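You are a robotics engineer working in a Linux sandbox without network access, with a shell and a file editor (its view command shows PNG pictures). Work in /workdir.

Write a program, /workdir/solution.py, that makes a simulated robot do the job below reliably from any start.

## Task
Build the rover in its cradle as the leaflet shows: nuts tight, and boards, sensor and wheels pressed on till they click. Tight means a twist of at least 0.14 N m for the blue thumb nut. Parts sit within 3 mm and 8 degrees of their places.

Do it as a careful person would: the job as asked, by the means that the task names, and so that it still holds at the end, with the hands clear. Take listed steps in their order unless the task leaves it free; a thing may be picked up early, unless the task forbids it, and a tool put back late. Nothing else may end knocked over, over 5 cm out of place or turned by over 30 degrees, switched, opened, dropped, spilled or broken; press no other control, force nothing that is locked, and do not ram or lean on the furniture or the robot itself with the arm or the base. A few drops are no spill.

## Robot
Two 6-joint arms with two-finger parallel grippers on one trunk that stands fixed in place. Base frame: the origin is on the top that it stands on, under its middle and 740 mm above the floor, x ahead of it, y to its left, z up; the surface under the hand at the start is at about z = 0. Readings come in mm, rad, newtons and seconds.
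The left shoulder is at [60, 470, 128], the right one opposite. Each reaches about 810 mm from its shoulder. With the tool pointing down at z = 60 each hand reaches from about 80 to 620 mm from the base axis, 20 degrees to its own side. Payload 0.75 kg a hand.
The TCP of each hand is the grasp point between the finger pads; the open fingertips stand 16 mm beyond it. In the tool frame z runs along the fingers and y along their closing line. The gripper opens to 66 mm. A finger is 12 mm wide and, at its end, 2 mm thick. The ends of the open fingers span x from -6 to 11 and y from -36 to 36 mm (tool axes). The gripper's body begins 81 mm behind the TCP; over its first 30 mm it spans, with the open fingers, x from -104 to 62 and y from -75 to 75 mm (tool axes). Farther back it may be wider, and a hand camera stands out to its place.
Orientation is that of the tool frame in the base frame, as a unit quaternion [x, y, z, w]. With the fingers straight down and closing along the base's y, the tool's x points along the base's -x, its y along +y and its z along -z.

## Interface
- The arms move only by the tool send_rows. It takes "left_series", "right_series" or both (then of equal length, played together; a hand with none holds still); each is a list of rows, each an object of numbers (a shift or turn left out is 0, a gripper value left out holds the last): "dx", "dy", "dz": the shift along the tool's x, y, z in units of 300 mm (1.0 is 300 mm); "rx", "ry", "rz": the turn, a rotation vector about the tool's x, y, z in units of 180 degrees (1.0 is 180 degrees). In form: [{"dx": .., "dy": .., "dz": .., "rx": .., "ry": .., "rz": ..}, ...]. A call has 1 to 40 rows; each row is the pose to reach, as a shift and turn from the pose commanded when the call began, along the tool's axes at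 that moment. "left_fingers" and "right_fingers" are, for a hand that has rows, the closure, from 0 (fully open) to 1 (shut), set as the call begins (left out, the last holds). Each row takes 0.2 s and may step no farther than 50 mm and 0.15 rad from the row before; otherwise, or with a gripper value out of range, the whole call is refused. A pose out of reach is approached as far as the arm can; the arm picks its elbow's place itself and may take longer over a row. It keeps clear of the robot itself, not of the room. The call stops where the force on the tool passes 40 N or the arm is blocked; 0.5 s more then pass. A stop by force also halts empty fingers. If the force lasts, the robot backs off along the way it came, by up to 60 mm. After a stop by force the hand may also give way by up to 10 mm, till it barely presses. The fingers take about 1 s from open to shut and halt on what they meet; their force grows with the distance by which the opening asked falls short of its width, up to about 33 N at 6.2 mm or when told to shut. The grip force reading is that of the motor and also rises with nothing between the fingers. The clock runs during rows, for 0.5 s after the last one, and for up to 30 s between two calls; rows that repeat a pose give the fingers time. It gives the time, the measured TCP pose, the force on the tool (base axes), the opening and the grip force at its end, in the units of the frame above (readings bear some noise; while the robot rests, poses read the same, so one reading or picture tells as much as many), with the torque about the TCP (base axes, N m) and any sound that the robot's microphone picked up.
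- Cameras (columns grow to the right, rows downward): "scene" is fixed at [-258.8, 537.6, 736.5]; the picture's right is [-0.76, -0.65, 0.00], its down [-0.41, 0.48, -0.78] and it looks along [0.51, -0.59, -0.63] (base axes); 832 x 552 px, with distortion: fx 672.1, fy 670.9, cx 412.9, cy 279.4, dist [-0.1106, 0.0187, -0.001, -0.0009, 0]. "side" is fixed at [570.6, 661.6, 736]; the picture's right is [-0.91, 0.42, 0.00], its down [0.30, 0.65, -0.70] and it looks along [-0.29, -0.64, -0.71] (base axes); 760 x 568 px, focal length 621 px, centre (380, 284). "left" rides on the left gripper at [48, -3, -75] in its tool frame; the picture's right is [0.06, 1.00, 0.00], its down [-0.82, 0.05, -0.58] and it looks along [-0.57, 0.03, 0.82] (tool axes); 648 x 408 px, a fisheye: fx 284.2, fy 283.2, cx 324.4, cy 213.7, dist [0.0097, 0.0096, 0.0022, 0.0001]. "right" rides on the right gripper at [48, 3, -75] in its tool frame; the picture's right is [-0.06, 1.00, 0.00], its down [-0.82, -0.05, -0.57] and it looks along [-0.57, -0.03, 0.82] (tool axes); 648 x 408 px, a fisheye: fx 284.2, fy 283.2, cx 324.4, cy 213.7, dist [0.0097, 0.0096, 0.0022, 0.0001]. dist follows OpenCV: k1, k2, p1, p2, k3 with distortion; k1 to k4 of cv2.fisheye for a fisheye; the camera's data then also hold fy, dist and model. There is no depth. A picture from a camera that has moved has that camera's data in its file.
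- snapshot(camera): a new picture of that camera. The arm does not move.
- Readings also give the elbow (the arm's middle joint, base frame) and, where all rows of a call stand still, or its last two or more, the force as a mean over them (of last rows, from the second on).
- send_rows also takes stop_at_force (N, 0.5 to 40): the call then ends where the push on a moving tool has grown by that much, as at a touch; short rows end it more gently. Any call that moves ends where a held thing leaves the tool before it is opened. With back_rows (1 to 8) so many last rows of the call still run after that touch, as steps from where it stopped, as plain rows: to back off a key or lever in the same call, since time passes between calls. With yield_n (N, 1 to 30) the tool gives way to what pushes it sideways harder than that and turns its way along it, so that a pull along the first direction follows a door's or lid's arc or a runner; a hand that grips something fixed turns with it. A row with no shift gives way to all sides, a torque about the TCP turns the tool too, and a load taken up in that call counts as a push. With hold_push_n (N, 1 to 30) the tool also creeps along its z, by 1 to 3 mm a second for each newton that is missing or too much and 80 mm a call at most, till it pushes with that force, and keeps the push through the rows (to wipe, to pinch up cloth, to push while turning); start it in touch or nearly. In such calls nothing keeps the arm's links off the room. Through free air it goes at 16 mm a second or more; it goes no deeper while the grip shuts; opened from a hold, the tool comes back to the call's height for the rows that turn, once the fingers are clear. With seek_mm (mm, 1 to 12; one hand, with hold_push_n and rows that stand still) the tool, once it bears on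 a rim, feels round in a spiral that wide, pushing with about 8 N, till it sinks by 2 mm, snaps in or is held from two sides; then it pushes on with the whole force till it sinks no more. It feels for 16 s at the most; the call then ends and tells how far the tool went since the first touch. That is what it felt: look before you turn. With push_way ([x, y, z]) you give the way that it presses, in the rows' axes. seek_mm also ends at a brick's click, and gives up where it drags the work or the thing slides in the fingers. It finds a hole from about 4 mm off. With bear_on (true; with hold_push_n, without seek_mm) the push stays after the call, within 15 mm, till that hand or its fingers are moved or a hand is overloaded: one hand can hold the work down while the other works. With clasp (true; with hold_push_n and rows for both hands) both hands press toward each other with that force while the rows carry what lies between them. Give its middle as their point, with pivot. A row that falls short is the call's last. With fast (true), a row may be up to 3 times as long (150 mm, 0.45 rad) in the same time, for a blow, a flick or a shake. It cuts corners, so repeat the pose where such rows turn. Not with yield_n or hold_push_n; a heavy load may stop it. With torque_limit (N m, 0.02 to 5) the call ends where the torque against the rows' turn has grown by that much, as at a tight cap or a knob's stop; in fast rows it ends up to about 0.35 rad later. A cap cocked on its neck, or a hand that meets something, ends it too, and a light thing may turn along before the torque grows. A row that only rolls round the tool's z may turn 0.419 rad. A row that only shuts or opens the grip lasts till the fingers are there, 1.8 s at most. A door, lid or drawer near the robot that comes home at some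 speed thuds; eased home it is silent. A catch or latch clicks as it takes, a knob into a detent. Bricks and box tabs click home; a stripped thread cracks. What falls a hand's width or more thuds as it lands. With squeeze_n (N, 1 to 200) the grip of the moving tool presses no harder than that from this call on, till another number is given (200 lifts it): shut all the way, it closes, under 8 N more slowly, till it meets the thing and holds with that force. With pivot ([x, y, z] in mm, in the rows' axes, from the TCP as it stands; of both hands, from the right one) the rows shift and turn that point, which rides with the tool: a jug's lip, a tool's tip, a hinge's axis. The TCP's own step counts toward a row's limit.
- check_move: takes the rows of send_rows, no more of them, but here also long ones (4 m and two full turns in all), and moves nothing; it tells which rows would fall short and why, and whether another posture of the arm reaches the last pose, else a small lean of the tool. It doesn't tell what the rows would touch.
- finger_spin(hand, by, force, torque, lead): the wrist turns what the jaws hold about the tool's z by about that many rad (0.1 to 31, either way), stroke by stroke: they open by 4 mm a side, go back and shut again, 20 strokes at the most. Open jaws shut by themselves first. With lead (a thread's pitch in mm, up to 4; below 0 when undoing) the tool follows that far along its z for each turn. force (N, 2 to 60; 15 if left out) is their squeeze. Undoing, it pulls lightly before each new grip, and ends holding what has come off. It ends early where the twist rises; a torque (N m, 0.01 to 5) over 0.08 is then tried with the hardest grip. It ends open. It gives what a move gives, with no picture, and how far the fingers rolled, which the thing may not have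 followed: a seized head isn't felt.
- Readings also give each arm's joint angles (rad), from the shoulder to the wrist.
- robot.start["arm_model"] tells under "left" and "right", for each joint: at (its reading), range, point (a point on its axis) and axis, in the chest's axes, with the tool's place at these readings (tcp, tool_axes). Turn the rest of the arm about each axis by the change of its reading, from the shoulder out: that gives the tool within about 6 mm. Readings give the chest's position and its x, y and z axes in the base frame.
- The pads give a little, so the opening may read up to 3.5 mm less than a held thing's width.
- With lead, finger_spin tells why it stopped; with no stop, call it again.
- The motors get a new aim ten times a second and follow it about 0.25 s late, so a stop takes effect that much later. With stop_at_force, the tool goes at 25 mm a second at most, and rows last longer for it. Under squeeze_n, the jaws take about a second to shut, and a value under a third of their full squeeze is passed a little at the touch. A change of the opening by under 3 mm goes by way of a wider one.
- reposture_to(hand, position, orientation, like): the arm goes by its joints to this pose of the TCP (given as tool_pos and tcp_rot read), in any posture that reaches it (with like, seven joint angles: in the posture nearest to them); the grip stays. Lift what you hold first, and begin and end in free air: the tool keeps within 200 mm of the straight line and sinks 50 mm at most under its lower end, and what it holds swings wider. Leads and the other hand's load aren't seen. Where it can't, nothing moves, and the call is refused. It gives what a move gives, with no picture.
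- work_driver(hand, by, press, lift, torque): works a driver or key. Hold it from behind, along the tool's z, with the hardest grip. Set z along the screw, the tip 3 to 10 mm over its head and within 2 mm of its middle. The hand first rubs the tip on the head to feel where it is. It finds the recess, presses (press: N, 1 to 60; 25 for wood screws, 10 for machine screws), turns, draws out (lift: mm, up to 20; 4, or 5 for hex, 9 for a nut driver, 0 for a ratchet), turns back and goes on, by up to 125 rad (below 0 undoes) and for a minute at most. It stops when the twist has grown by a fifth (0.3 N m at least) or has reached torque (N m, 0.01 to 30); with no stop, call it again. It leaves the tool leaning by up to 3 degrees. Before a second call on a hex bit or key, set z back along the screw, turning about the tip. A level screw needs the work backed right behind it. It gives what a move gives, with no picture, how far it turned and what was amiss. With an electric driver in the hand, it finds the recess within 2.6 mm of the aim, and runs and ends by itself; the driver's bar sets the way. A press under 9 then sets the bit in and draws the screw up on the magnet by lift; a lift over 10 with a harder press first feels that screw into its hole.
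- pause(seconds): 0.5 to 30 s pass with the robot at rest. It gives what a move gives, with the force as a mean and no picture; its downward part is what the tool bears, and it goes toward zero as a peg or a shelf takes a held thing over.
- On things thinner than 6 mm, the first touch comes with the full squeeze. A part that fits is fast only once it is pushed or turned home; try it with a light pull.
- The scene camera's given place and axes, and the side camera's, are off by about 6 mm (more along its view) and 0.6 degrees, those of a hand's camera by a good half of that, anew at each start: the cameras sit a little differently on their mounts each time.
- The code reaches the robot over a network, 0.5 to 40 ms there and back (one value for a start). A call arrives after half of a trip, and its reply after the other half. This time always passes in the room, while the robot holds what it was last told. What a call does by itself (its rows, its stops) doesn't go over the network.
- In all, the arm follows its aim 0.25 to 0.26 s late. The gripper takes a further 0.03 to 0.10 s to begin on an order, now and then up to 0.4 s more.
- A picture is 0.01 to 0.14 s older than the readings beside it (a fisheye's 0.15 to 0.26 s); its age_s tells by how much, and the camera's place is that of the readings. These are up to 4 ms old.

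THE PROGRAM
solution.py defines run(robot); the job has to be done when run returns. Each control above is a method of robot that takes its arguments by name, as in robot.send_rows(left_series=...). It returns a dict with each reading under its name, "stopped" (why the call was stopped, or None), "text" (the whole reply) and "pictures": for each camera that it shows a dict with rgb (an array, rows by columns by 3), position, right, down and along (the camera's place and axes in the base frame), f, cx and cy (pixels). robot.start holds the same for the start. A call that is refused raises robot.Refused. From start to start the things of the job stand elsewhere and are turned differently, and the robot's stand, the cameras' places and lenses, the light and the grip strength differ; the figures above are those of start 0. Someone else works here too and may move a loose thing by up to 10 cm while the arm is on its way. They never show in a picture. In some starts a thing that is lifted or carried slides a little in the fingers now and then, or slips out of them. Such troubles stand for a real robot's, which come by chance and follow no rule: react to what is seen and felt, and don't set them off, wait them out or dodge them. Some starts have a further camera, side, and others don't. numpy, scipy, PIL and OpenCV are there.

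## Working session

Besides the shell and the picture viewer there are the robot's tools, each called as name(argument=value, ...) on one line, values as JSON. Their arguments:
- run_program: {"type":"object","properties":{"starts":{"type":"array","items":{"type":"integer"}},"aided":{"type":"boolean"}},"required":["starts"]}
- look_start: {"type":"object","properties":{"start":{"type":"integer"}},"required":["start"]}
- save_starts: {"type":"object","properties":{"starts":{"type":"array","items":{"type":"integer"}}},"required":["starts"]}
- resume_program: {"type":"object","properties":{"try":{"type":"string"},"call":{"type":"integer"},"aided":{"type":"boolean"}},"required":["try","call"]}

Start 0 reads:
time_s: 0.0
left_tool_pos: [291.8, 201.1, 280.5]
left_tcp_rot: [0.002, 1.0, 0.008, -0.007]
left_force: [0.6, 0.3, -0.6]
left_torque: [0.0, -0.01, 0.0]
left_grip_width: 66.0
left_gripper_force: 0.1
left_joint angles: [0.86, 0.016, 0.0, 1.377, 0.0, 1.77, 0.855]
left_elbow: [101.9, 422.0, 426.9]
right_tool_pos: [336.1, -102.8, 234.4]
right_tcp_rot: [-0.004, 1.0, -0.009, -0.007]
right_force: [-0.1, 0.2, -0.7]
right_torque: [-0.02, -0.01, 0.0]
right_grip_width: 66.0
right_gripper_force: 0.0
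right_joint angles: [0.925, 0.386, 0.0, 1.016, 0.002, 1.763, 0.916]
right_elbow: [161.0, -335.9, 384.0]
chest position: [-0.0, -0.1, 127.9]
chest axes: [[1.0, 0.0004, 0.0], [-0.0004, 1.0, 0.0], [0.0, 0.0, 1.0]]
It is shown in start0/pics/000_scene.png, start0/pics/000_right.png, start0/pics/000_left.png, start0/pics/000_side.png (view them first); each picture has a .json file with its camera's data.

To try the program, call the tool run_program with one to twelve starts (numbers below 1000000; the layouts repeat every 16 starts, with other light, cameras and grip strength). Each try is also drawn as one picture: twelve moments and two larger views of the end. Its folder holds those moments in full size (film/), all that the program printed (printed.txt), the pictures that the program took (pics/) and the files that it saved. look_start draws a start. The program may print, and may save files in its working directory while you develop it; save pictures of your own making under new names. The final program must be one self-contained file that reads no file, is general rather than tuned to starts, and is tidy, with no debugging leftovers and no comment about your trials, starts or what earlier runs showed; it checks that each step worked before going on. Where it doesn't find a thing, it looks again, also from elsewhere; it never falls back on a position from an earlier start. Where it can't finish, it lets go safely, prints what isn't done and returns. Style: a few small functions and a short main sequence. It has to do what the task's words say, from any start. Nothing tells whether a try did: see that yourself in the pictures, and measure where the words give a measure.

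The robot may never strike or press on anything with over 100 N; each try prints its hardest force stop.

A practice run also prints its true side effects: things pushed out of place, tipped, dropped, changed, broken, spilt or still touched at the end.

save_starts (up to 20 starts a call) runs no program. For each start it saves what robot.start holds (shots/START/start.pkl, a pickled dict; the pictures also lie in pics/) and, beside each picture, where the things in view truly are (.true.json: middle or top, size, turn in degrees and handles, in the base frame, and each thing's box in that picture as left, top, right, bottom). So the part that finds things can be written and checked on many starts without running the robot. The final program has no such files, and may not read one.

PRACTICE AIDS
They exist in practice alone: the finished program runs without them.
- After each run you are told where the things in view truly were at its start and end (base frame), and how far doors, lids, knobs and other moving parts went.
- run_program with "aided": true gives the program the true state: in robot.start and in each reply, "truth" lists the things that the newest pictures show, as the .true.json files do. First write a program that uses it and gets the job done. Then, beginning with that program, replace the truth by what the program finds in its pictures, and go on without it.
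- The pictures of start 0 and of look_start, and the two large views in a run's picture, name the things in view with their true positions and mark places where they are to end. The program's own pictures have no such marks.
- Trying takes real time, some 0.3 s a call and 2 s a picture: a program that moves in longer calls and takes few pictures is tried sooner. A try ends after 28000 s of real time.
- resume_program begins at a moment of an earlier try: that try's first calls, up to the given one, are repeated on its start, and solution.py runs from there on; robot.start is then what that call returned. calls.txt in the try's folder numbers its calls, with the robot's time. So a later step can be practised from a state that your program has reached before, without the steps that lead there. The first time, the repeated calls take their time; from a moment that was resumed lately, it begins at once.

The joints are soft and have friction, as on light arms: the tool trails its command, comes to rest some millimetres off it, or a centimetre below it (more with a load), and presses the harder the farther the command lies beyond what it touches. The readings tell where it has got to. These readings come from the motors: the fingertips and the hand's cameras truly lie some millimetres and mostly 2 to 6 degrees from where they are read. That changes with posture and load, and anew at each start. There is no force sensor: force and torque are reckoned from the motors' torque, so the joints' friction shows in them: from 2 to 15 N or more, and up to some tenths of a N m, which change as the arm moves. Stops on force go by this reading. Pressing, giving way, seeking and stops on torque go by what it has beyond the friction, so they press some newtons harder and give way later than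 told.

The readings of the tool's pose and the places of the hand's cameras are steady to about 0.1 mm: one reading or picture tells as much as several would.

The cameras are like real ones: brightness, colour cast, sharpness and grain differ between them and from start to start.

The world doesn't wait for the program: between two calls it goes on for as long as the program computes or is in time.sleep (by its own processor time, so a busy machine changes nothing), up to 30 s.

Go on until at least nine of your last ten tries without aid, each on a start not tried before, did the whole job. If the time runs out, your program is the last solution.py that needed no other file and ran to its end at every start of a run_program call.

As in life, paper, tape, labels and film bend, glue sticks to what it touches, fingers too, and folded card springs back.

```bash
cd /workdir; ls -laR . | head -50; for f in start0/pics/*.json; do echo $f; cat $f; echo; done; nproc; free -g; python3 -c "import cv2,scipy,numpy,sys;print(cv2.__version__,scipy.__version__,numpy.__version__,sys.version)"; pip list 2>/dev/null
```

```text
.:
total 16
drwxr-xr-x  4 agent agent 4096 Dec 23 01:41 .
drwxr-xr-x 22 root  root  4096 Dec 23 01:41 ..
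drwxr-xr-x  2 agent agent 4096 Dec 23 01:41 pics
drwxr-xr-x  3 agent agent 4096 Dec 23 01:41 start0

./pics:
total 8
drwxr-xr-x 2 agent agent 4096 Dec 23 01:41 .
drwxr-xr-x 4 agent agent 4096 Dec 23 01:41 ..

./start0:
total 12
drwxr-xr-x 3 agent agent 4096 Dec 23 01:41 .
drwxr-xr-x 4 agent agent 4096 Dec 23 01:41 ..
drwxr-xr-x 2 agent agent 4096 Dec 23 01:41 pics

./start0/pics:
total 2020
drwxr-xr-x 2 agent agent   4096 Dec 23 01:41 .
drwxr-xr-x 3 agent agent   4096 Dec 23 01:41 ..
-rw-r--r-- 1 agent agent    268 Jan  1  1970 000_left.json
-rw-r--r-- 1 agent agent 330444 Jan  1  1970 000_left.png
-rw-r--r-- 1 agent agent    270 Jan  1  1970 000_right.json
-rw-r--r-- 1 agent agent 377604 Jan  1  1970 000_right.png
-rw-r--r-- 1 agent agent    276 Jan  1  1970 000_scene.json
-rw-r--r-- 1 agent agent 670822 Jan  1  1970 000_scene.png
-rw-r--r-- 1 agent agent    194 Jan  1  1970 000_side.json
-rw-r--r-- 1 agent agent 657597 Jan  1  1970 000_side.png
start0/pics/000_left.json
{"position": [245.9, 196.8, 355.6], "right": [-0.0572, 0.9982, 0.0163], "down": [0.825, 0.038, 0.5639], "along": [0.5623, 0.0457, -0.8257], "f": 284.2, "cx": 324.4, "cy": 213.7, "fy": 283.2, "dist": [0.0097, 0.0096, 0.0022, 0.0001], "model": "fisheye", "age_s": 0.171}
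start0/pics/000_right.json
{"position": [288.9, -98.3, 311.1], "right": [0.0499, 0.9986, -0.018], "down": [0.826, -0.0312, 0.5629], "along": [0.5615, -0.0429, -0.8264], "f": 284.2, "cx": 324.4, "cy": 213.7, "fy": 283.2, "dist": [0.0097, 0.0096, 0.0022, 0.0001], "model": "fisheye", "age_s": 0.198}
start0/pics/000_scene.json
{"position": [-258.8, 537.6, 736.5], "right": [-0.7574, -0.6529, 0.0], "down": [-0.4098, 0.4754, -0.7785], "along": [0.5083, -0.5897, -0.6276], "f": 672.1, "cx": 412.9, "cy": 279.4, "fy": 670.9, "dist": [-0.1106, 0.0187, -0.001, -0.0009, 0], "model": "radial", "age_s": 0.109}
start0/pics/000_side.json
{"position": [570.6, 661.6, 736.0], "right": [-0.9083, 0.4183, 0.0], "down": [0.2978, 0.6467, -0.7022], "along": [-0.2937, -0.6378, -0.712], "f": 621.3, "cx": 380.0, "cy": 284.0, "age_s": 0.108}
2
               total        used        free      shared  buff/cache   available
Mem:               3           0           3           0           0           3
Swap:              0           0           0
4.12.0 1.16.1 2.3.5 3.13.15 (main, Aug  5 2026, 12:25:43) [GCC 15.3.0]
```

View /workdir/start0/pics/000_scene.png

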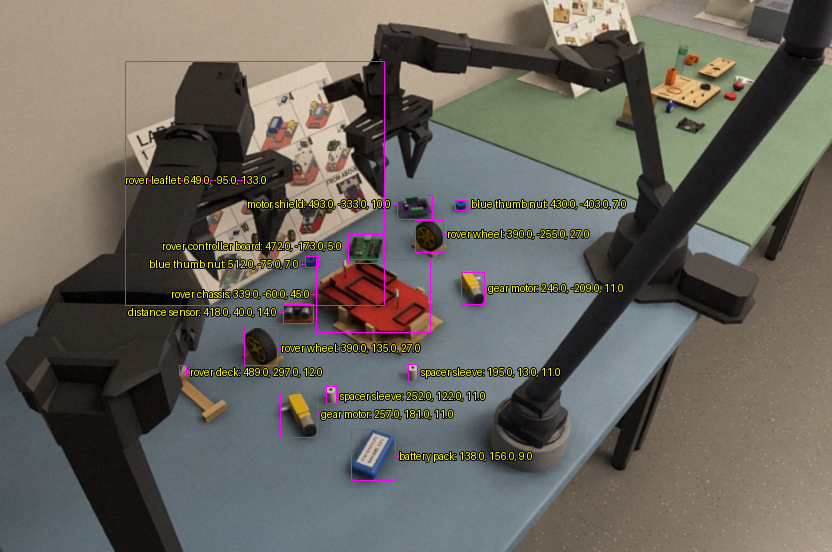

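View /workdir/start0/pics/000_right.png

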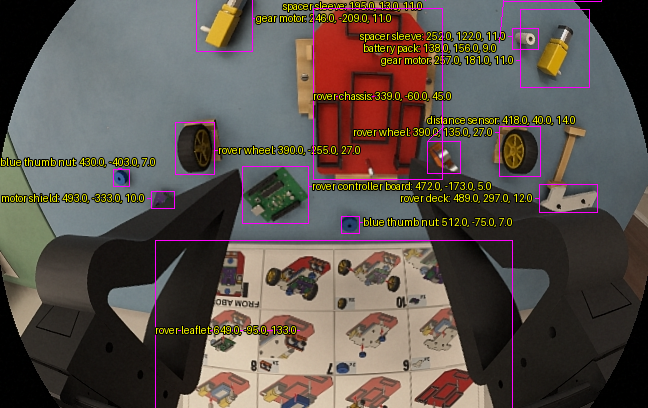

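View /workdir/start0/pics/000_left.png

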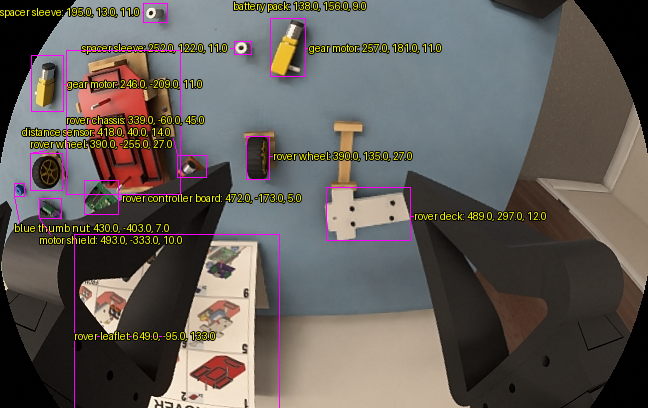

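View /workdir/start0/pics/000_side.png

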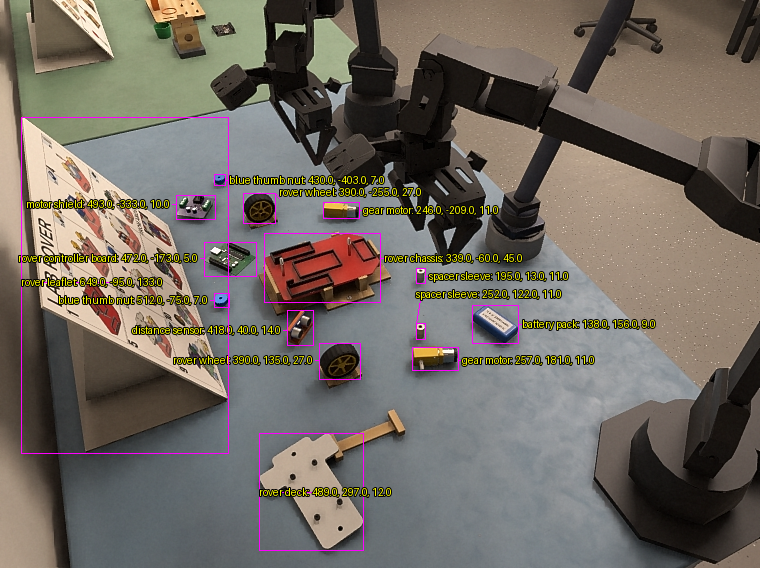

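save_starts(starts=[0,1,2,3,4,5,6,7,8,9,10,11,12,13,14,15])

```text
shots/0: start.pkl, pics/000_scene.true.json, pics/000_right.true.json, pics/000_left.true.json, pics/000_side.true.json
shots/1: start.pkl, pics/000_scene.true.json, pics/000_right.true.json, pics/000_left.true.json, pics/000_side.true.json
shots/2: start.pkl, pics/000_scene.true.json, pics/000_right.true.json, pics/000_left.true.json, pics/000_side.true.json
shots/3: start.pkl, pics/000_scene.true.json, pics/000_right.true.json, pics/000_left.true.json, pics/000_side.true.json
shots/4: start.pkl, pics/000_scene.true.json, pics/000_right.true.json, pics/000_left.true.json, pics/000_side.true.json
shots/5: start.pkl, pics/000_scene.true.json, pics/000_right.true.json, pics/000_left.true.json, pics/000_side.true.json
shots/6: start.pkl, pics/000_scene.true.json, pics/000_right.true.json, pics/000_left.true.json, pics/000_side.true.json
shots/7: start.pkl, pics/000_scene.true.json, pics/000_right.true.json, pics/000_left.true.json, pics/000_side.true.json
shots/8: start.pkl, pics/000_scene.true.json, pics/000_right.true.json, pics/000_left.true.json, pics/000_side.true.json
shots/9: start.pkl, pics/000_scene.true.json, pics/000_right.true.json, pics/000_left.true.json, pics/000_side.true.json
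shots/10: start.pkl, pics/000_scene.true.json, pics/000_right.true.json, pics/000_left.true.json, pics/000_side.true.json
shots/11: start.pkl, pics/000_scene.true.json, pics/000_right.true.json, pics/000_left.true.json, pics/000_side.true.json
shots/12: start.pkl, pics/000_scene.true.json, pics/000_right.true.json, pics/000_left.true.json, pics/000_side.true.json
shots/13: start.pkl, pics/000_scene.true.json, pics/000_right.true.json, pics/000_left.true.json, pics/000_side.true.json
shots/14: start.pkl, pics/000_scene.true.json, pics/000_right.true.json, pics/000_left.true.json, pics/000_side.true.json
shots/15: start.pkl, pics/000_scene.true.json, pics/000_right.true.json, pics/000_left.true.json, pics/000_side.true.json
```

look_start(start=1)

```text
time_s: 0.0
left_tool_pos: [306.2, 286.2, 331.4]
left_tcp_rot: [0.001, 1.0, 0.006, -0.007]
left_force: [-0.9, -0.4, -0.3]
left_torque: [0.01, 0.01, -0.02]
left_grip_width: 65.9
left_gripper_force: 0.0
left_joint angles: [0.642, -0.106, 0.0, 1.342, 0.0, 1.923, 0.641]
left_elbow: [81.9, 454.1, 433.1]
right_tool_pos: [285.8, -31.3, 261.1]
right_tcp_rot: [-0.004, 1.0, -0.011, -0.005]
right_force: [-0.1, 1.1, 1.2]
right_torque: [0.01, 0.0, 0.04]
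right_grip_width: 65.9
right_gripper_force: 0.1
right_joint angles: [1.096, 0.641, 0.0, 0.492, 0.002, 2.033, 1.086]
right_elbow: [164.0, -267.7, 332.9]
chest position: [0.2, 0.1, 128.0]
chest axes: [[1.0, 0.0, 0.0], [0.0, 1.0, 0.0], [0.0, 0.0, 1.0]]
pictures: runs/002_start1/pics/000_scene.png, runs/002_start1/pics/000_right.png, runs/002_start1/pics/000_left.png, runs/002_start1/pics/000_side.png
```

```bash
cd /workdir; ls -R shots/0 runs; python3 -c "
import json,pickle
d=pickle.load(open('shots/0/start.pkl','rb'))
for k,v in d.items():
    if k!='pictures': print(k,':',v)
print({k:(list(v.keys())) for k,v in d['pictures'].items()})
"; cat shots/0/pics/000_side.true.json
```

```text
runs:
002_start1

runs/002_start1:
pics

runs/002_start1/pics:
000_left.json
000_left.png
000_right.json
000_right.png
000_scene.json
000_scene.png
000_side.json
000_side.png

shots/0:
pics
start.pkl

shots/0/pics:
000_left.json
000_left.png
000_left.true.json
000_right.json
000_right.png
000_right.true.json
000_scene.json
000_scene.png
000_scene.true.json
000_side.json
000_side.png
000_side.true.json
stopped : None
text : time_s: 0.0
left_tool_pos: [291.8, 201.1, 280.5]
left_tcp_rot: [0.002, 1.0, 0.008, -0.007]
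left_force: [0.6, 0.3, -0.6]
left_torque: [0.0, -0.01, 0.0]
left_grip_width: 66.0
left_gripper_force: 0.1
left_joint angles: [0.86, 0.016, 0.0, 1.377, 0.0, 1.77, 0.855]
left_elbow: [101.9, 422.0, 426.9]
right_tool_pos: [336.1, -102.8, 234.4]
right_tcp_rot: [-0.004, 1.0, -0.009, -0.007]
right_force: [-0.1, 0.2, -0.7]
right_torque: [-0.02, -0.01, 0.0]
right_grip_width: 66.0
right_gripper_force: 0.0
right_joint angles: [0.925, 0.386, 0.0, 1.016, 0.002, 1.763, 0.916]
right_elbow: [161.0, -335.9, 384.0]
chest position: [-0.0, -0.1, 127.9]
chest axes: [[1.0, 0.0004, 0.0], [-0.0004, 1.0, 0.0], [0.0, 0.0, 1.0]]
time_s : 0.0
left_tool_pos : [291.8, 201.1, 280.5]
left_tcp_rot : [0.002, 1.0, 0.008, -0.007]
left_force : [0.6, 0.3, -0.6]
left_torque : [0.0, -0.01, 0.0]
left_grip_width : 66.0
left_gripper_force : 0.1
left_joint angles : [0.86, 0.016, 0.0, 1.377, 0.0, 1.77, 0.855]
left_elbow : [101.9, 422.0, 426.9]
right_tool_pos : [336.1, -102.8, 234.4]
right_tcp_rot : [-0.004, 1.0, -0.009, -0.007]
right_force : [-0.1, 0.2, -0.7]
right_torque : [-0.02, -0.01, 0.0]
right_grip_width : 66.0
right_gripper_force : 0.0
right_joint angles : [0.925, 0.386, 0.0, 1.016, 0.002, 1.763, 0.916]
right_elbow : [161.0, -335.9, 384.0]
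chest position : [-0.0, -0.1, 127.9]
chest axes : [[1.0, 0.0004, 0.0], [-0.0004, 1.0, 0.0], [0.0, 0.0, 1.0]]
arm_model : {'left': {'at': [0.85992, 0.01484, 0.0, 1.37759, 0.0007, 1.77011, 0.85539], 'range': [[-3.05433, 3.05433], [-1.81514, 1.22173], [0.0, 0.0], [0.03491, 3.10669], [-3.05433, 3.05433], [-1.8326, 2.19911], [-3.05433, 3.05433]], 'point': [[60.0, 470.0, -48.0], [60.0, 470.0, 0.0], [60.0, 470.0, 0.0], [101.8, 421.5, 299.1], [230.2, 272.3, 334.6], [294.4, 197.8, 352.3], [292.9, 199.4, 247.6]], 'axis': [[0.0, 0.0, -1.0], [0.7578, 0.6525, 0.0], [0.0, 0.0, 0.0], [0.7578, 0.6525, 0.0], [-0.6421, 0.7458, -0.1774], [0.7579, 0.6524, -0.0006], [0.0142, -0.0155, 0.9998]], 'slides': [False, False, False, False, False, False, False], 'tcp': [291.6, 200.9, 152.6], 'tool_axes': [[-0.9999, 0.0038, 0.0135], [0.004, 0.9999, 0.0155], [-0.0134, 0.0155, -0.9998]]}, 'right': {'at': [0.92537, 0.38607, 0.0, 1.01508, 0.00157, 1.76348, 0.91647], 'range': [[-3.05433, 3.05433], [-1.81514, 1.22173], [0.0, 0.0], [0.03491, 3.10669], [-3.05433, 3.05433], [-1.8326, 2.19911], [-3.05433, 3.05433]], 'point': [[60.0, -470.0, -48.0], [60.0, -470.0, 0.0], [60.0, -470.0, 0.0], [161.1, -335.7, 255.5], [279.7, -178.2, 289.3], [339.0, -99.5, 306.2], [337.4, -101.3, 201.4]], 'axis': [[0.0, 0.0, 1.0], [-0.7988, 0.6016, 0.0], [0.0, 0.0, 0.0], [-0.7988, 0.6016, 0.0], [0.5929, 0.7874, 0.1688], [-0.799, 0.6014, 0.0016], [-0.0151, -0.0174, -0.9997]], 'slides': [False, False, False, False, False, False, False], 'tcp': [336.1, -103.0, 106.5], 'tool_axes': [[-0.9999, -0.0082, 0.0145], [-0.0085, 0.9998, -0.0173], [-0.0143, -0.0174, -0.9997]]}}
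{'scene': ['position', 'right', 'down', 'along', 'f', 'cx', 'cy', 'fy', 'dist', 'model', 'age_s', 'rgb'], 'right': ['position', 'right', 'down', 'along', 'f', 'cx', 'cy', 'fy', 'dist', 'model', 'age_s', 'rgb'], 'left': ['position', 'right', 'down', 'along', 'f', 'cx', 'cy', 'fy', 'dist', 'model', 'age_s', 'rgb'], 'side': ['position', 'right', 'down', 'along', 'f', 'cx', 'cy', 'age_s', 'rgb']}
{"time_s": 0.0, "things": [{"name": "gear motor", "centre": [257.0, 181.0, 11.0], "size": [22.0, 65.0, 33.0], "yaw": 155.0, "tilt": 90, "foot_top_z": [0.0, 22.0], "box": [412, 347, 458, 370]}, {"name": "spacer sleeve", "centre": [252.0, 122.0, 11.0], "size": [13.0, 12.0, 23.0], "yaw": -116.0, "tilt": 0, "foot_top_z": [0.0, 23.0], "box": [416, 323, 425, 339]}, {"name": "gear motor", "centre": [246.0, -209.0, 11.0], "size": [22.0, 65.0, 33.0], "yaw": -27.0, "tilt": 90, "foot_top_z": [0.0, 22.0], "box": [323, 202, 359, 218]}, {"name": "spacer sleeve", "centre": [195.0, 13.0, 11.0], "size": [13.0, 12.0, 23.0], "yaw": 32.0, "tilt": 0, "foot_top_z": [0.0, 23.0], "box": [416, 268, 425, 283]}, {"name": "battery pack", "centre": [138.0, 156.0, 9.0], "size": [34.0, 68.0, 18.0], "yaw": 18.0, "tilt": 0, "foot_top_z": [0.0, 18.0], "box": [472, 305, 518, 343]}, {"name": "rover deck", "centre": [489.0, 297.0, 12.0], "size": [104.0, 140.0, 14.0], "yaw": -171.0, "tilt": 7, "foot_top_z": [-3.0, 28.0], "box": [259, 433, 363, 550]}, {"name": "rover wheel", "centre": [390.0, 135.0, 27.0], "size": [56.0, 56.0, 20.0], "yaw": 0.0, "tilt": 90, "foot_top_z": [-5.0, 60.0], "box": [319, 343, 360, 379]}, {"name": "blue thumb nut", "centre": [430.0, -403.0, 7.0], "size": [22.0, 22.0, 13.0], "yaw": -14.0, "tilt": 0, "foot_top_z": [0.0, 13.0], "box": [214, 174, 225, 185]}, {"name": "rover wheel", "centre": [390.0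, -255.0, 27.0], "size": [56.0, 56.0, 20.0], "yaw": 0.0, "tilt": 90, "foot_top_z": [-5.0, 60.0], "box": [243, 193, 275, 223]}, {"name": "blue thumb nut", "centre": [512.0, -75.0, 7.0], "size": [22.0, 22.0, 13.0], "yaw": -144.0, "tilt": 0, "foot_top_z": [0.0, 13.0], "box": [214, 293, 229, 307]}, {"name": "rover controller board", "centre": [472.0, -173.0, 5.0], "size": [54.0, 74.0, 10.0], "yaw": -146.0, "tilt": 0, "foot_top_z": [0.0, 10.0], "box": [204, 242, 256, 276]}, {"name": "motor shield", "centre": [493.0, -333.0, 10.0], "size": [54.0, 60.0, 20.0], "yaw": 145.0, "tilt": 0, "foot_top_z": [0.0, 20.0], "box": [176, 195, 215, 219]}, {"name": "distance sensor", "centre": [418.0, 40.0, 14.0], "size": [46.0, 18.0, 28.0], "yaw": -140.0, "tilt": 0, "foot_top_z": [0.0, 28.0], "box": [287, 310, 313, 345]}, {"name": "rover chassis", "centre": [339.0, -60.0, 45.0], "size": [110.0, 173.0, 55.0], "yaw": -90.0, "tilt": 0, "foot_top_z": [17.0, 72.0], "box": [264, 233, 380, 302]}, {"name": "rover leaflet", "centre": [649.0, -95.0, 133.0], "size": [420.0, 193.0, 265.0], "yaw": -90.0, "tilt": 0, "foot_top_z": [0.0, 265.0], "box": [21, 117, 228, 453]}]}
```

View /workdir/runs/002_start1/pics/000_side.png

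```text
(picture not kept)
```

```bash
cd /workdir; mkdir -p dev; cat > dev/lay.py <<'E'
import json,glob,pickle,sys
def things(s):
    out=[]
    for f in glob.glob(f'/workdir/shots/{s}/pics/*.true.json'):
        for t in json.load(open(f))['things']:
            if not any(o['name']==t['name'] and o.get('centre')==t.get('centre') for o in out): out.append(t)
    return sorted(out,key=lambda t:t['name'])
if __name__=='__main__':
    from collections import defaultdict
    D=defaultdict(list)
    for s in range(16):
        for t in things(s): D[t['name']].append((s,t))
    for n,l in D.items():
        print(n,set(tuple(t['size']) for s,t in l), set(k for s,t in l for k in t))
        print('  '+'; '.join(f"{s}:{int(t['centre'][0])},{int(t['centre'][1])},{int(t['centre'][2])} y{int(t['yaw'])} t{t['tilt']}" for s,t in l))
E
python3 dev/lay.py; python3 -c "
import cv2,numpy as np
ims=[cv2.resize(cv2.imread(f'shots/{s}/pics/000_scene.png'),(500,340),interpolation=cv2.INTER_AREA) for s in range(16)]
cv2.imwrite('dev/m.png',np.vstack([np.hstack(ims[i*4:i*4+4]) for i in range(4)]))
"
```

```text
battery pack {(34.0, 68.0, 18.0)} {'tilt', 'box', 'foot_top_z', 'size', 'centre', 'name', 'yaw'}
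  0:138,156,9 y18 t0; 1:91,8,9 y155 t0; 2:232,344,9 y87 t0; 3:397,116,9 y-107 t0; 4:453,70,9 y26 t0; 5:454,54,9 y-179 t0; 6:72,270,9 y-113 t0; 7:184,-132,9 y158 t0; 8:118,150,9 y87 t0; 9:97,-24,9 y-7 t0; 10:-12,108,9 y17 t0; 11:31,310,9 y79 t0; 12:128,33,9 y10 t0; 13:418,106,9 y-116 t0; 14:390,132,9 y-101 t0; 15:453,-17,9 y153 t0
blue thumb nut {(22.0, 22.0, 13.0)} {'tilt', 'box', 'foot_top_z', 'size', 'centre', 'name', 'yaw'}
  0:430,-403,7 y-14 t0; 0:512,-75,7 y-144 t0; 1:580,-146,7 y-177 t0; 1:416,89,7 y-123 t0; 2:124,-257,7 y73 t0; 2:416,-154,7 y26 t0; 3:26,-352,7 y151 t0; 3:184,-248,7 y-61 t0; 4:106,-15,7 y-172 t0; 4:171,-24,7 y-83 t0; 5:482,-210,7 y-50 t0; 5:438,-149,7 y-79 t0; 6:187,-298,7 y-127 t0; 6:298,163,7 y170 t0; 7:165,64,7 y-28 t0; 7:273,-147,7 y-144 t0; 8:171,-71,7 y-143 t0; 8:319,-268,7 y-96 t0; 9:285,-222,7 y109 t0; 9:345,126,7 y-65 t0; 10:328,140,7 y-57 t0; 10:201,136,7 y162 t0; 11:259,137,7 y112 t0; 11:269,-204,7 y11 t0; 12:431,-100,7 y158 t0; 12:423,123,7 y117 t0; 13:310,-212,7 y39 t0; 13:260,98,7 y89 t0; 14:322,-257,7 y114 t0; 14:157,-28,7 y164 t0; 15:155,-348,7 y139 t0; 15:499,-343,7 y169 t0
distance sensor {(46.0, 18.0, 28.0)} {'tilt', 'box', 'foot_top_z', 'size', 'centre', 'name', 'yaw'}
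  0:418,40,14 y-140 t0; 1:459,165,14 y106 t0; 2:400,-63,14 y-59 t0; 3:379,-301,14 y35 t0; 4:401,-185,14 y-144 t0; 5:379,-405,14 y28 t0; 6:391,-249,14 y24 t0; 7:436,29,14 y148 t0; 8:252,-346,14 y1 t0; 9:503,-210,14 y129 t0; 10:312,-332,14 y-127 t0; 11:297,-78,14 y-129 t0; 12:502,-62,14 y-83 t0; 13:443,-282,14 y159 t0; 14:477,-95,14 y46 t0; 15:413,-297,14 y121 t0
gear motor {(22.0, 65.0, 33.0)} {'tilt', 'box', 'foot_top_z', 'size', 'centre', 'name', 'yaw'}
  0:257,181,11 y155 t90; 0:246,-209,11 y-27 t90; 1:172,85,11 y-145 t90; 1:157,-192,11 y9 t90; 2:227,213,11 y166 t90; 2:97,-38,11 y24 t90; 3:236,207,11 y-150 t90; 3:86,-98,11 y31 t90; 4:170,30,11 y-163 t90; 4:232,-190,11 y28 t90; 5:170,76,11 y165 t90; 5:245,-281,11 y-32 t90; 6:233,174,11 y176 t90; 6:281,-225,11 y8 t90; 7:155,204,11 y145 t90; 7:171,-225,11 y26 t90; 8:167,69,11 y-154 t90; 8:198,-262,11 y28 t90; 9:199,142,11 y146 t90; 9:258,-139,11 y34 t90; 10:154,191,11 y-172 t90; 10:29,-201,11 y-10 t90; 11:77,247,11 y166 t90; 11:49,-83,11 y-6 t90; 12:266,121,11 y138 t90; 12:153,-145,11 y-6 t90; 13:138,112,11 y-153 t90; 13:186,-186,11 y-19 t90; 14:282,181,11 y169 t90; 14:265,-167,11 y-26 t90; 15:106,37,11 y-154 t90; 15:156,-156,11 y9 t90
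motor shield {(54.0, 60.0, 20.0)} {'tilt', 'box', 'foot_top_z', 'size', 'centre', 'name', 'yaw'}
  0:493,-333,10 y145 t0; 1:400,-117,10 y-163 t0; 2:373,-301,10 y95 t0; 3:280,-371,10 y-132 t0; 4:324,-431,10 y-11 t0; 5:275,-192,10 y-87 t0; 6:202,-152,10 y-57 t0; 7:348,-345,10 y-42 t0; 8:415,-413,10 y-62 t0; 9:351,-289,10 y-22 t0; 10:145,-290,10 y-81 t0; 11:283,-335,10 y32 t0; 12:503,-397,10 y-66 t0; 13:63,-245,10 y-76 t0; 14:149,-301,10 y-23 t0; 15:309,-461,10 y179 t0
rover chassis {(110.0, 173.0, 55.0)} {'tilt', 'box', 'foot_top_z', 'size', 'centre', 'name', 'yaw'}
  0:339,-60,45 y-90 t0; 1:339,-10,45 y-90 t0; 2:288,40,45 y-90 t0; 3:289,-10,45 y-90 t0; 4:339,-60,45 y-90 t0; 5:339,-60,45 y-90 t0; 6:289,40,45 y-90 t0; 7:289,-10,45 y-90 t0; 8:339,-60,45 y-90 t0; 9:339,-10,45 y-90 t0; 10:189,-10,45 y-90 t0; 11:188,40,45 y-90 t0; 12:339,-10,45 y-90 t0; 13:339,-10,45 y-90 t0; 14:339,-10,45 y-90 t0; 15:289,-60,45 y-90 t0
rover controller board {(54.0, 74.0, 10.0)} {'tilt', 'box', 'foot_top_z', 'size', 'centre', 'name', 'yaw'}
  0:472,-173,5 y-146 t0; 1:183,-296,5 y17 t0; 2:180,-169,5 y160 t0; 3:180,-145,5 y-158 t0; 4:68,-92,5 y79 t0; 5:243,-433,5 y45 t0; 6:103,-139,5 y-162 t0; 7:-11,-283,5 y25 t0; 8:284,-449,5 y6 t0; 9:304,-418,5 y142 t0; 10:15,-321,5 y-23 t0; 11:-53,-254,5 y28 t0; 12:365,-316,5 y117 t0; 13:268,-338,5 y-77 t0; 14:296,-379,5 y141 t0; 15:243,-277,5 y-139 t0
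rover deck {(104.0, 140.0, 14.0)} {'tilt', 'box', 'foot_top_z', 'size', 'centre', 'name', 'yaw'}
  0:489,297,12 y-171 t7; 1:382,359,10 y-126 t3; 2:427,375,15 y-12 t8; 3:400,319,19 y-81 t10; 4:466,271,17 y-136 t7; 5:403,287,16 y66 t8; 6:320,379,17 y50 t8; 7:330,371,13 y-36 t6; 8:353,237,20 y-174 t10; 9:469,296,16 y-19 t8; 10:271,341,15 y-27 t8; 11:222,399,15 y150 t7; 12:464,383,13 y158 t5; 13:475,341,15 y-13 t6; 14:285,306,7 y18 t0; 15:246,236,14 y104 t6
rover leaflet {(420.0, 193.0, 265.0)} {'tilt', 'box', 'foot_top_z', 'size', 'centre', 'name', 'yaw'}
  0:649,-95,133 y-90 t0; 1:656,113,133 y-90 t0; 2:606,46,133 y-89 t0; 3:602,6,133 y-91 t0; 4:615,-139,133 y-91 t0; 5:657,73,133 y-90 t0; 6:533,53,133 y-87 t0; 7:585,-53,133 y-93 t0; 8:619,-109,133 y-93 t0; 9:641,-13,133 y-90 t0; 10:478,35,133 y-86 t0; 11:495,-11,133 y-91 t0; 12:656,27,133 y-89 t0; 13:627,-71,133 y-95 t0; 14:647,-15,133 y-95 t0; 15:615,34,133 y-91 t0
rover wheel {(56.0, 56.0, 20.0)} {'tilt', 'box', 'foot_top_z', 'size', 'centre', 'name', 'yaw'}
  0:390,135,27 y0 t90; 0:390,-255,27 y0 t90; 1:390,185,27 y0 t90; 1:390,-205,27 y0 t90; 2:340,235,27 y0 t90; 2:340,-155,27 y0 t90; 3:340,185,27 y0 t90; 3:340,-205,27 y0 t90; 4:390,135,27 y0 t90; 4:390,-255,27 y0 t90; 5:390,135,27 y0 t90; 5:390,-255,27 y0 t90; 6:340,235,27 y0 t90; 6:340,-155,27 y0 t90; 7:340,185,27 y0 t90; 7:340,-205,27 y0 t90; 8:390,135,27 y0 t90; 8:390,-255,27 y0 t90; 9:390,185,27 y0 t90; 9:390,-205,27 y0 t90; 10:240,185,27 y0 t90; 10:240,-205,27 y0 t90; 11:240,235,27 y0 t90; 11:240,-155,27 y0 t90; 12:390,185,27 y0 t90; 12:390,-205,27 y0 t90; 13:390,185,27 y0 t90; 13:390,-205,27 y0 t90; 14:390,185,27 y0 t90; 14:390,-205,27 y0 t90; 15:340,135,27 y0 t90; 15:340,-255,27 y0 t90
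spacer sleeve {(13.0, 12.0, 23.0)} {'tilt', 'box', 'foot_top_z', 'size', 'centre', 'name', 'yaw'}
  0:252,122,11 y-116 t0; 0:195,13,11 y32 t0; 1:196,-79,11 y-45 t0; 1:483,79,11 y-44 t0; 2:190,-80,11 y69 t0; 2:57,114,11 y89 t0; 3:113,-226,11 y-28 t0; 3:302,-129,11 y-116 t0; 4:191,-75,11 y169 t0; 4:326,154,11 y31 t0; 5:94,-123,11 y23 t0; 5:310,114,11 y-32 t0; 6:89,80,11 y85 t0; 6:366,122,11 y143 t0; 7:448,-151,11 y-23 t0; 7:267,116,11 y-162 t0; 8:296,99,11 y-51 t0; 8:485,156,11 y125 t0; 9:501,-16,11 y154 t0; 9:296,317,11 y36 t0; 10:324,-43,11 y175 t0; 10:39,239,11 y104 t0; 11:20,170,11 y71 t0; 11:348,171,11 y27 t0; 12:173,217,11 y-7 t0; 12:203,203,11 y80 t0; 13:154,49,11 y-27 t0; 13:200,-65,11 y-80 t0; 14:474,92,11 y-45 t0; 14:454,-148,11 y49 t0; 15:243,72,11 y37 t0; 15:342,46,11 y-82 t0
```

View /workdir/dev/m.png

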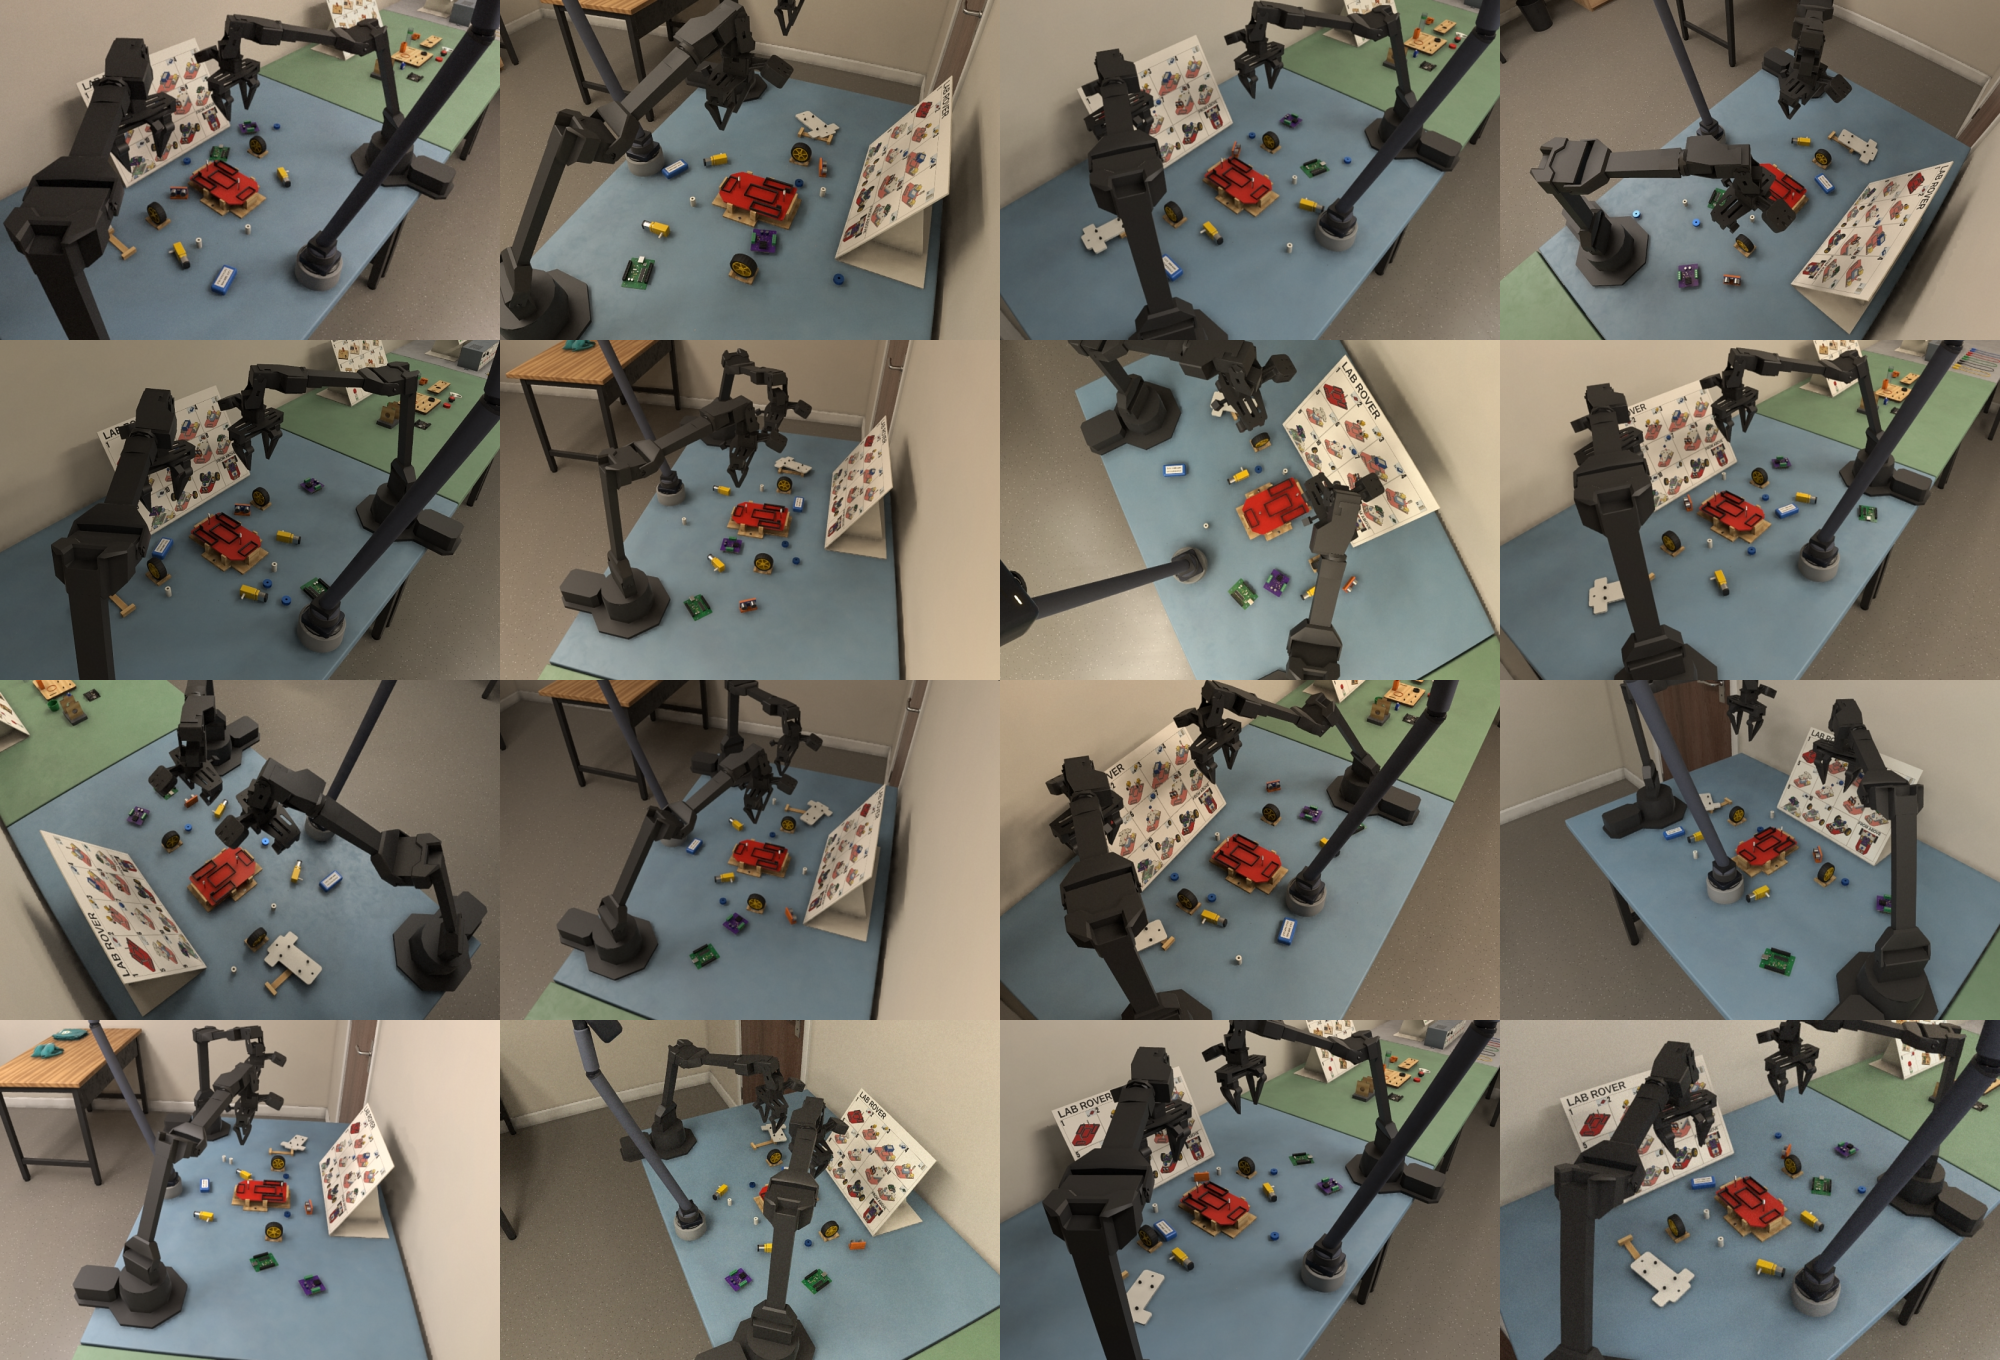

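```bash
cd /workdir; cat > solution.py <<'E'
import numpy as np, os, sys, time, pickle
from scipy.spatial.transform import Rotation as Ro
DOWN=np.diag([-1.,1,-1])
def rz(a): return Ro.from_euler('z',a,degrees=True).as_matrix()
def ry(a): return Ro.from_euler('y',a,degrees=True).as_matrix()
class Arm:
    def __init__(s,robot,name):
        s.r=robot; s.n=name; s.read(robot.start); s.cp=s.p.copy(); s.cR=s.R.copy()
    def read(s,o):
        s.o=o; s.p=np.array(o[s.n+'_tool_pos']); s.R=Ro.from_quat(o[s.n+'_tcp_rot']).as_matrix()
    def go(s,p,R,**kw):
        d=s.cR.T@(np.array(p,float)-s.cp); w=Ro.from_matrix(s.cR.T@R).as_rotvec()
        n=int(max(np.linalg.norm(d)/40,np.linalg.norm(w)/0.14))+1
        rows=[dict(zip(('dx','dy','dz','rx','ry','rz'),map(float,np.r_[d*k/n/300,w*k/n/np.pi]))) for k in range(1,n+1)]
        t=time.time()
        o=s.r.send_rows(**{s.n+'_series':rows},**kw); s.read(o); s.cp=np.array(p,float); s.cR=R
        print('go',np.round(p),'err',np.round(s.p-s.cp,1),np.round(np.degrees(Ro.from_matrix(s.R@R.T).as_rotvec()),2),o['stopped'],list(o.get('pictures',{})),round(time.time()-t,2))
        return o
def run(robot):
    print(os.getcwd(), [a for a in dir(robot) if not a.startswith('_')])
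    a=Arm(robot,'right')
    R=ry(-20)@DOWN
    first=True
    for z in (215,130,60):
        for y in ((-240,-140,-50,50) if z!=130 else (50,-50,-140,-240)):
            face=np.array([553+z*0.65,y,z]); al=R@np.array([-.57,0,.82])
            cam=face-al*150
            o=a.go(cam-R@np.array([48,3,-75]),R)
            if first: print(o['text'], list(o.keys()))
            t=time.time(); o=robot.snapshot(camera='right'); print(time.time()-t)
            if first: print(o['text'], list(o.keys()), o.get('truth'))
            first=False
E
```

```text
(no output)
```

run_program(starts=[0], aided=true)

```text
start 0: the program ran to its end; ended at 14 s after 24 calls; force stops 0; side effects: none; picture: runs/003_start0/film.png
truly, at the start (base frame, mm): gear motor middle [257.0, 181.0, 11.0], turned 155.0 degrees; spacer sleeve middle [252.0, 122.0, 11.0], turned -116.0 degrees; gear motor middle [246.0, -209.0, 11.0], turned -27.0 degrees; spacer sleeve middle [195.0, 13.0, 11.0], turned 32.0 degrees; battery pack middle [138.0, 156.0, 9.0], turned 18.0 degrees; rover deck middle [489.0, 297.0, 12.0], turned -171.0 degrees; rover wheel middle [390.0, 135.0, 27.0], turned 0.0 degrees; blue thumb nut middle [430.0, -403.0, 7.0], turned -14.0 degrees; rover wheel middle [390.0, -255.0, 27.0], turned 0.0 degrees; blue thumb nut middle [512.0, -75.0, 7.0], turned -144.0 degrees; rover controller board middle [472.0, -173.0, 5.0], turned -146.0 degrees; motor shield middle [493.0, -333.0, 10.0], turned 145.0 degrees; distance sensor middle [418.0, 40.0, 14.0], turned -140.0 degrees; rover chassis middle [339.0, -60.0, 45.0], turned -90.0 degrees; rover leaflet middle [649.0, -95.0, 133.0], turned -90.0 degrees
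truly, at the end (base frame, mm): gear motor middle [257.0, 181.0, 11.0], turned 155.0 degrees; spacer sleeve middle [252.0, 122.0, 11.0], turned -116.0 degrees; gear motor middle [246.0, -209.0, 11.0], turned -27.0 degrees; spacer sleeve middle [195.0, 13.0, 11.0], turned 32.0 degrees; battery pack middle [138.0, 156.0, 9.0], turned 18.0 degrees; rover deck middle [489.0, 297.0, 12.0], turned -171.0 degrees; rover wheel middle [390.0, 135.0, 27.0], turned 0.0 degrees; blue thumb nut middle [430.0, -403.0, 7.0], turned -14.0 degrees; rover wheel middle [390.0, -255.0, 27.0], turned 0.0 degrees; blue thumb nut middle [512.0, -75.0, 7.0], turned -144.0 degrees; rover controller board middle [472.0, -173.0, 5.0], turned -146.0 degrees; motor shield middle [493.0, -333.0, 10.0], turned 145.0 degrees; distance sensor middle [418.0, 40.0, 14.0], turned -140.0 degrees; rover chassis middle [339.0, -60.0, 45.0], turned -90.0 degrees; rover leaflet middle [649.0, -95.0, 133.0], turned -90.0 degrees
: [0.0, 18.0]}, {'name': 'rover deck', 'centre': [489.0, 297.0, 12.0], 'size': [104.0, 140.0, 14.0], 'yaw': -171.0, 'tilt': 7, 'foot_top_z': [-3.0, 28.0]}, {'name': 'rover wheel', 'centre': [390.0, 135.0, 27.0], 'size': [56.0, 56.0, 20.0], 'yaw': 0.0, 'tilt': 90, 'foot_top_z': [-5.0, 60.0]}, {'name': 'blue thumb nut', 'centre': [430.0, -403.0, 7.0], 'size': [22.0, 22.0, 13.0], 'yaw': -14.0, 'tilt': 0, 'foot_top_z': [0.0, 13.0]}, {'name': 'rover wheel', 'centre': [390.0, -255.0, 27.0], 'size': [56.0, 56.0, 20.0], 'yaw': 0.0, 'tilt': 90, 'foot_top_z': [-5.0, 60.0]}, {'name': 'blue thumb nut', 'centre': [512.0, -75.0, 7.0], 'size': [22.0, 22.0, 13.0], 'yaw': -144.0, 'tilt': 0, 'foot_top_z': [0.0, 13.0]}, {'name': 'rover controller board', 'centre': [472.0, -173.0, 5.0], 'size': [54.0, 74.0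, 10.0], 'yaw': -146.0, 'tilt': 0, 'foot_top_z': [0.0, 10.0]}, {'name': 'motor shield', 'centre': [493.0, -333.0, 10.0], 'size': [54.0, 60.0, 20.0], 'yaw': 145.0, 'tilt': 0, 'foot_top_z': [0.0, 20.0]}, {'name': 'distance sensor', 'centre': [418.0, 40.0, 14.0], 'size': [46.0, 18.0, 28.0], 'yaw': -140.0, 'tilt': 0, 'foot_top_z': [0.0, 28.0]}, {'name': 'rover leaflet', 'centre': [649.0, -95.0, 133.0], 'size': [420.0, 193.0, 265.0], 'yaw': -90.0, 'tilt': 0, 'foot_top_z': [0.0, 265.0]}, {'name': 'rover chassis', 'centre': [339.0, -60.0, 45.0], 'size': [110.0, 173.0, 55.0], 'yaw': -90.0, 'tilt': 0, 'foot_top_z': [17.0, 72.0]}]
go [ 641. -143.  247.] err [-84.4 -63.4  -3.7] [ 0.15  6.33 -0.21] None [] 0.39
0.8844449520111084
go [641. -53. 247.] err [ -86.  -150.    -4.2] [0.07 6.22 0.25] None [] 0.4
0.7351579666137695
go [641.  47. 247.] err [ -87.3 -244.5   -4.5] [0.19 5.86 0.27] None [] 0.5
0.7562210559844971
go [586.  47. 162.] err [ -91.3 -242.9   -6.6] [-0.15  6.33  0.21] None [] 0.59
1.0516574382781982
go [586. -53. 162.] err [ -89.5 -240.    -6.1] [ 0.36  6.33 -0.05] None [] 0.6
0.7960038185119629
go [ 586. -143.  162.] err [ -92.5 -240.9   -4.6] [0.7  6.33 0.01] None [] 0.61
0.8110501766204834
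go [ 586. -243.  162.] err [ -93.3 -242.8   -6.1] [1.04 6.45 0.07] None [] 0.49
0.7939419746398926
go [ 540. -243.   92.] err [ -98.3 -239.5    1.8] [1.22 6.33 0.33] None [] 0.45
0.7035436630249023
go [ 540. -143.   92.] err [-105.2 -242.8    5.3] [0.98 5.86 0.41] None [] 0.52
1.0496728420257568
go [540. -53.  92.] err [-105.2 -242.6    3.9] [0.64 5.75 0.35] None [] 0.48
0.8056559562683105
go [540.  47.  92.] err [-105.3 -243.1    8.2] [0.39 5.75 0.42] None [] 0.51
0.8193690776824951
```

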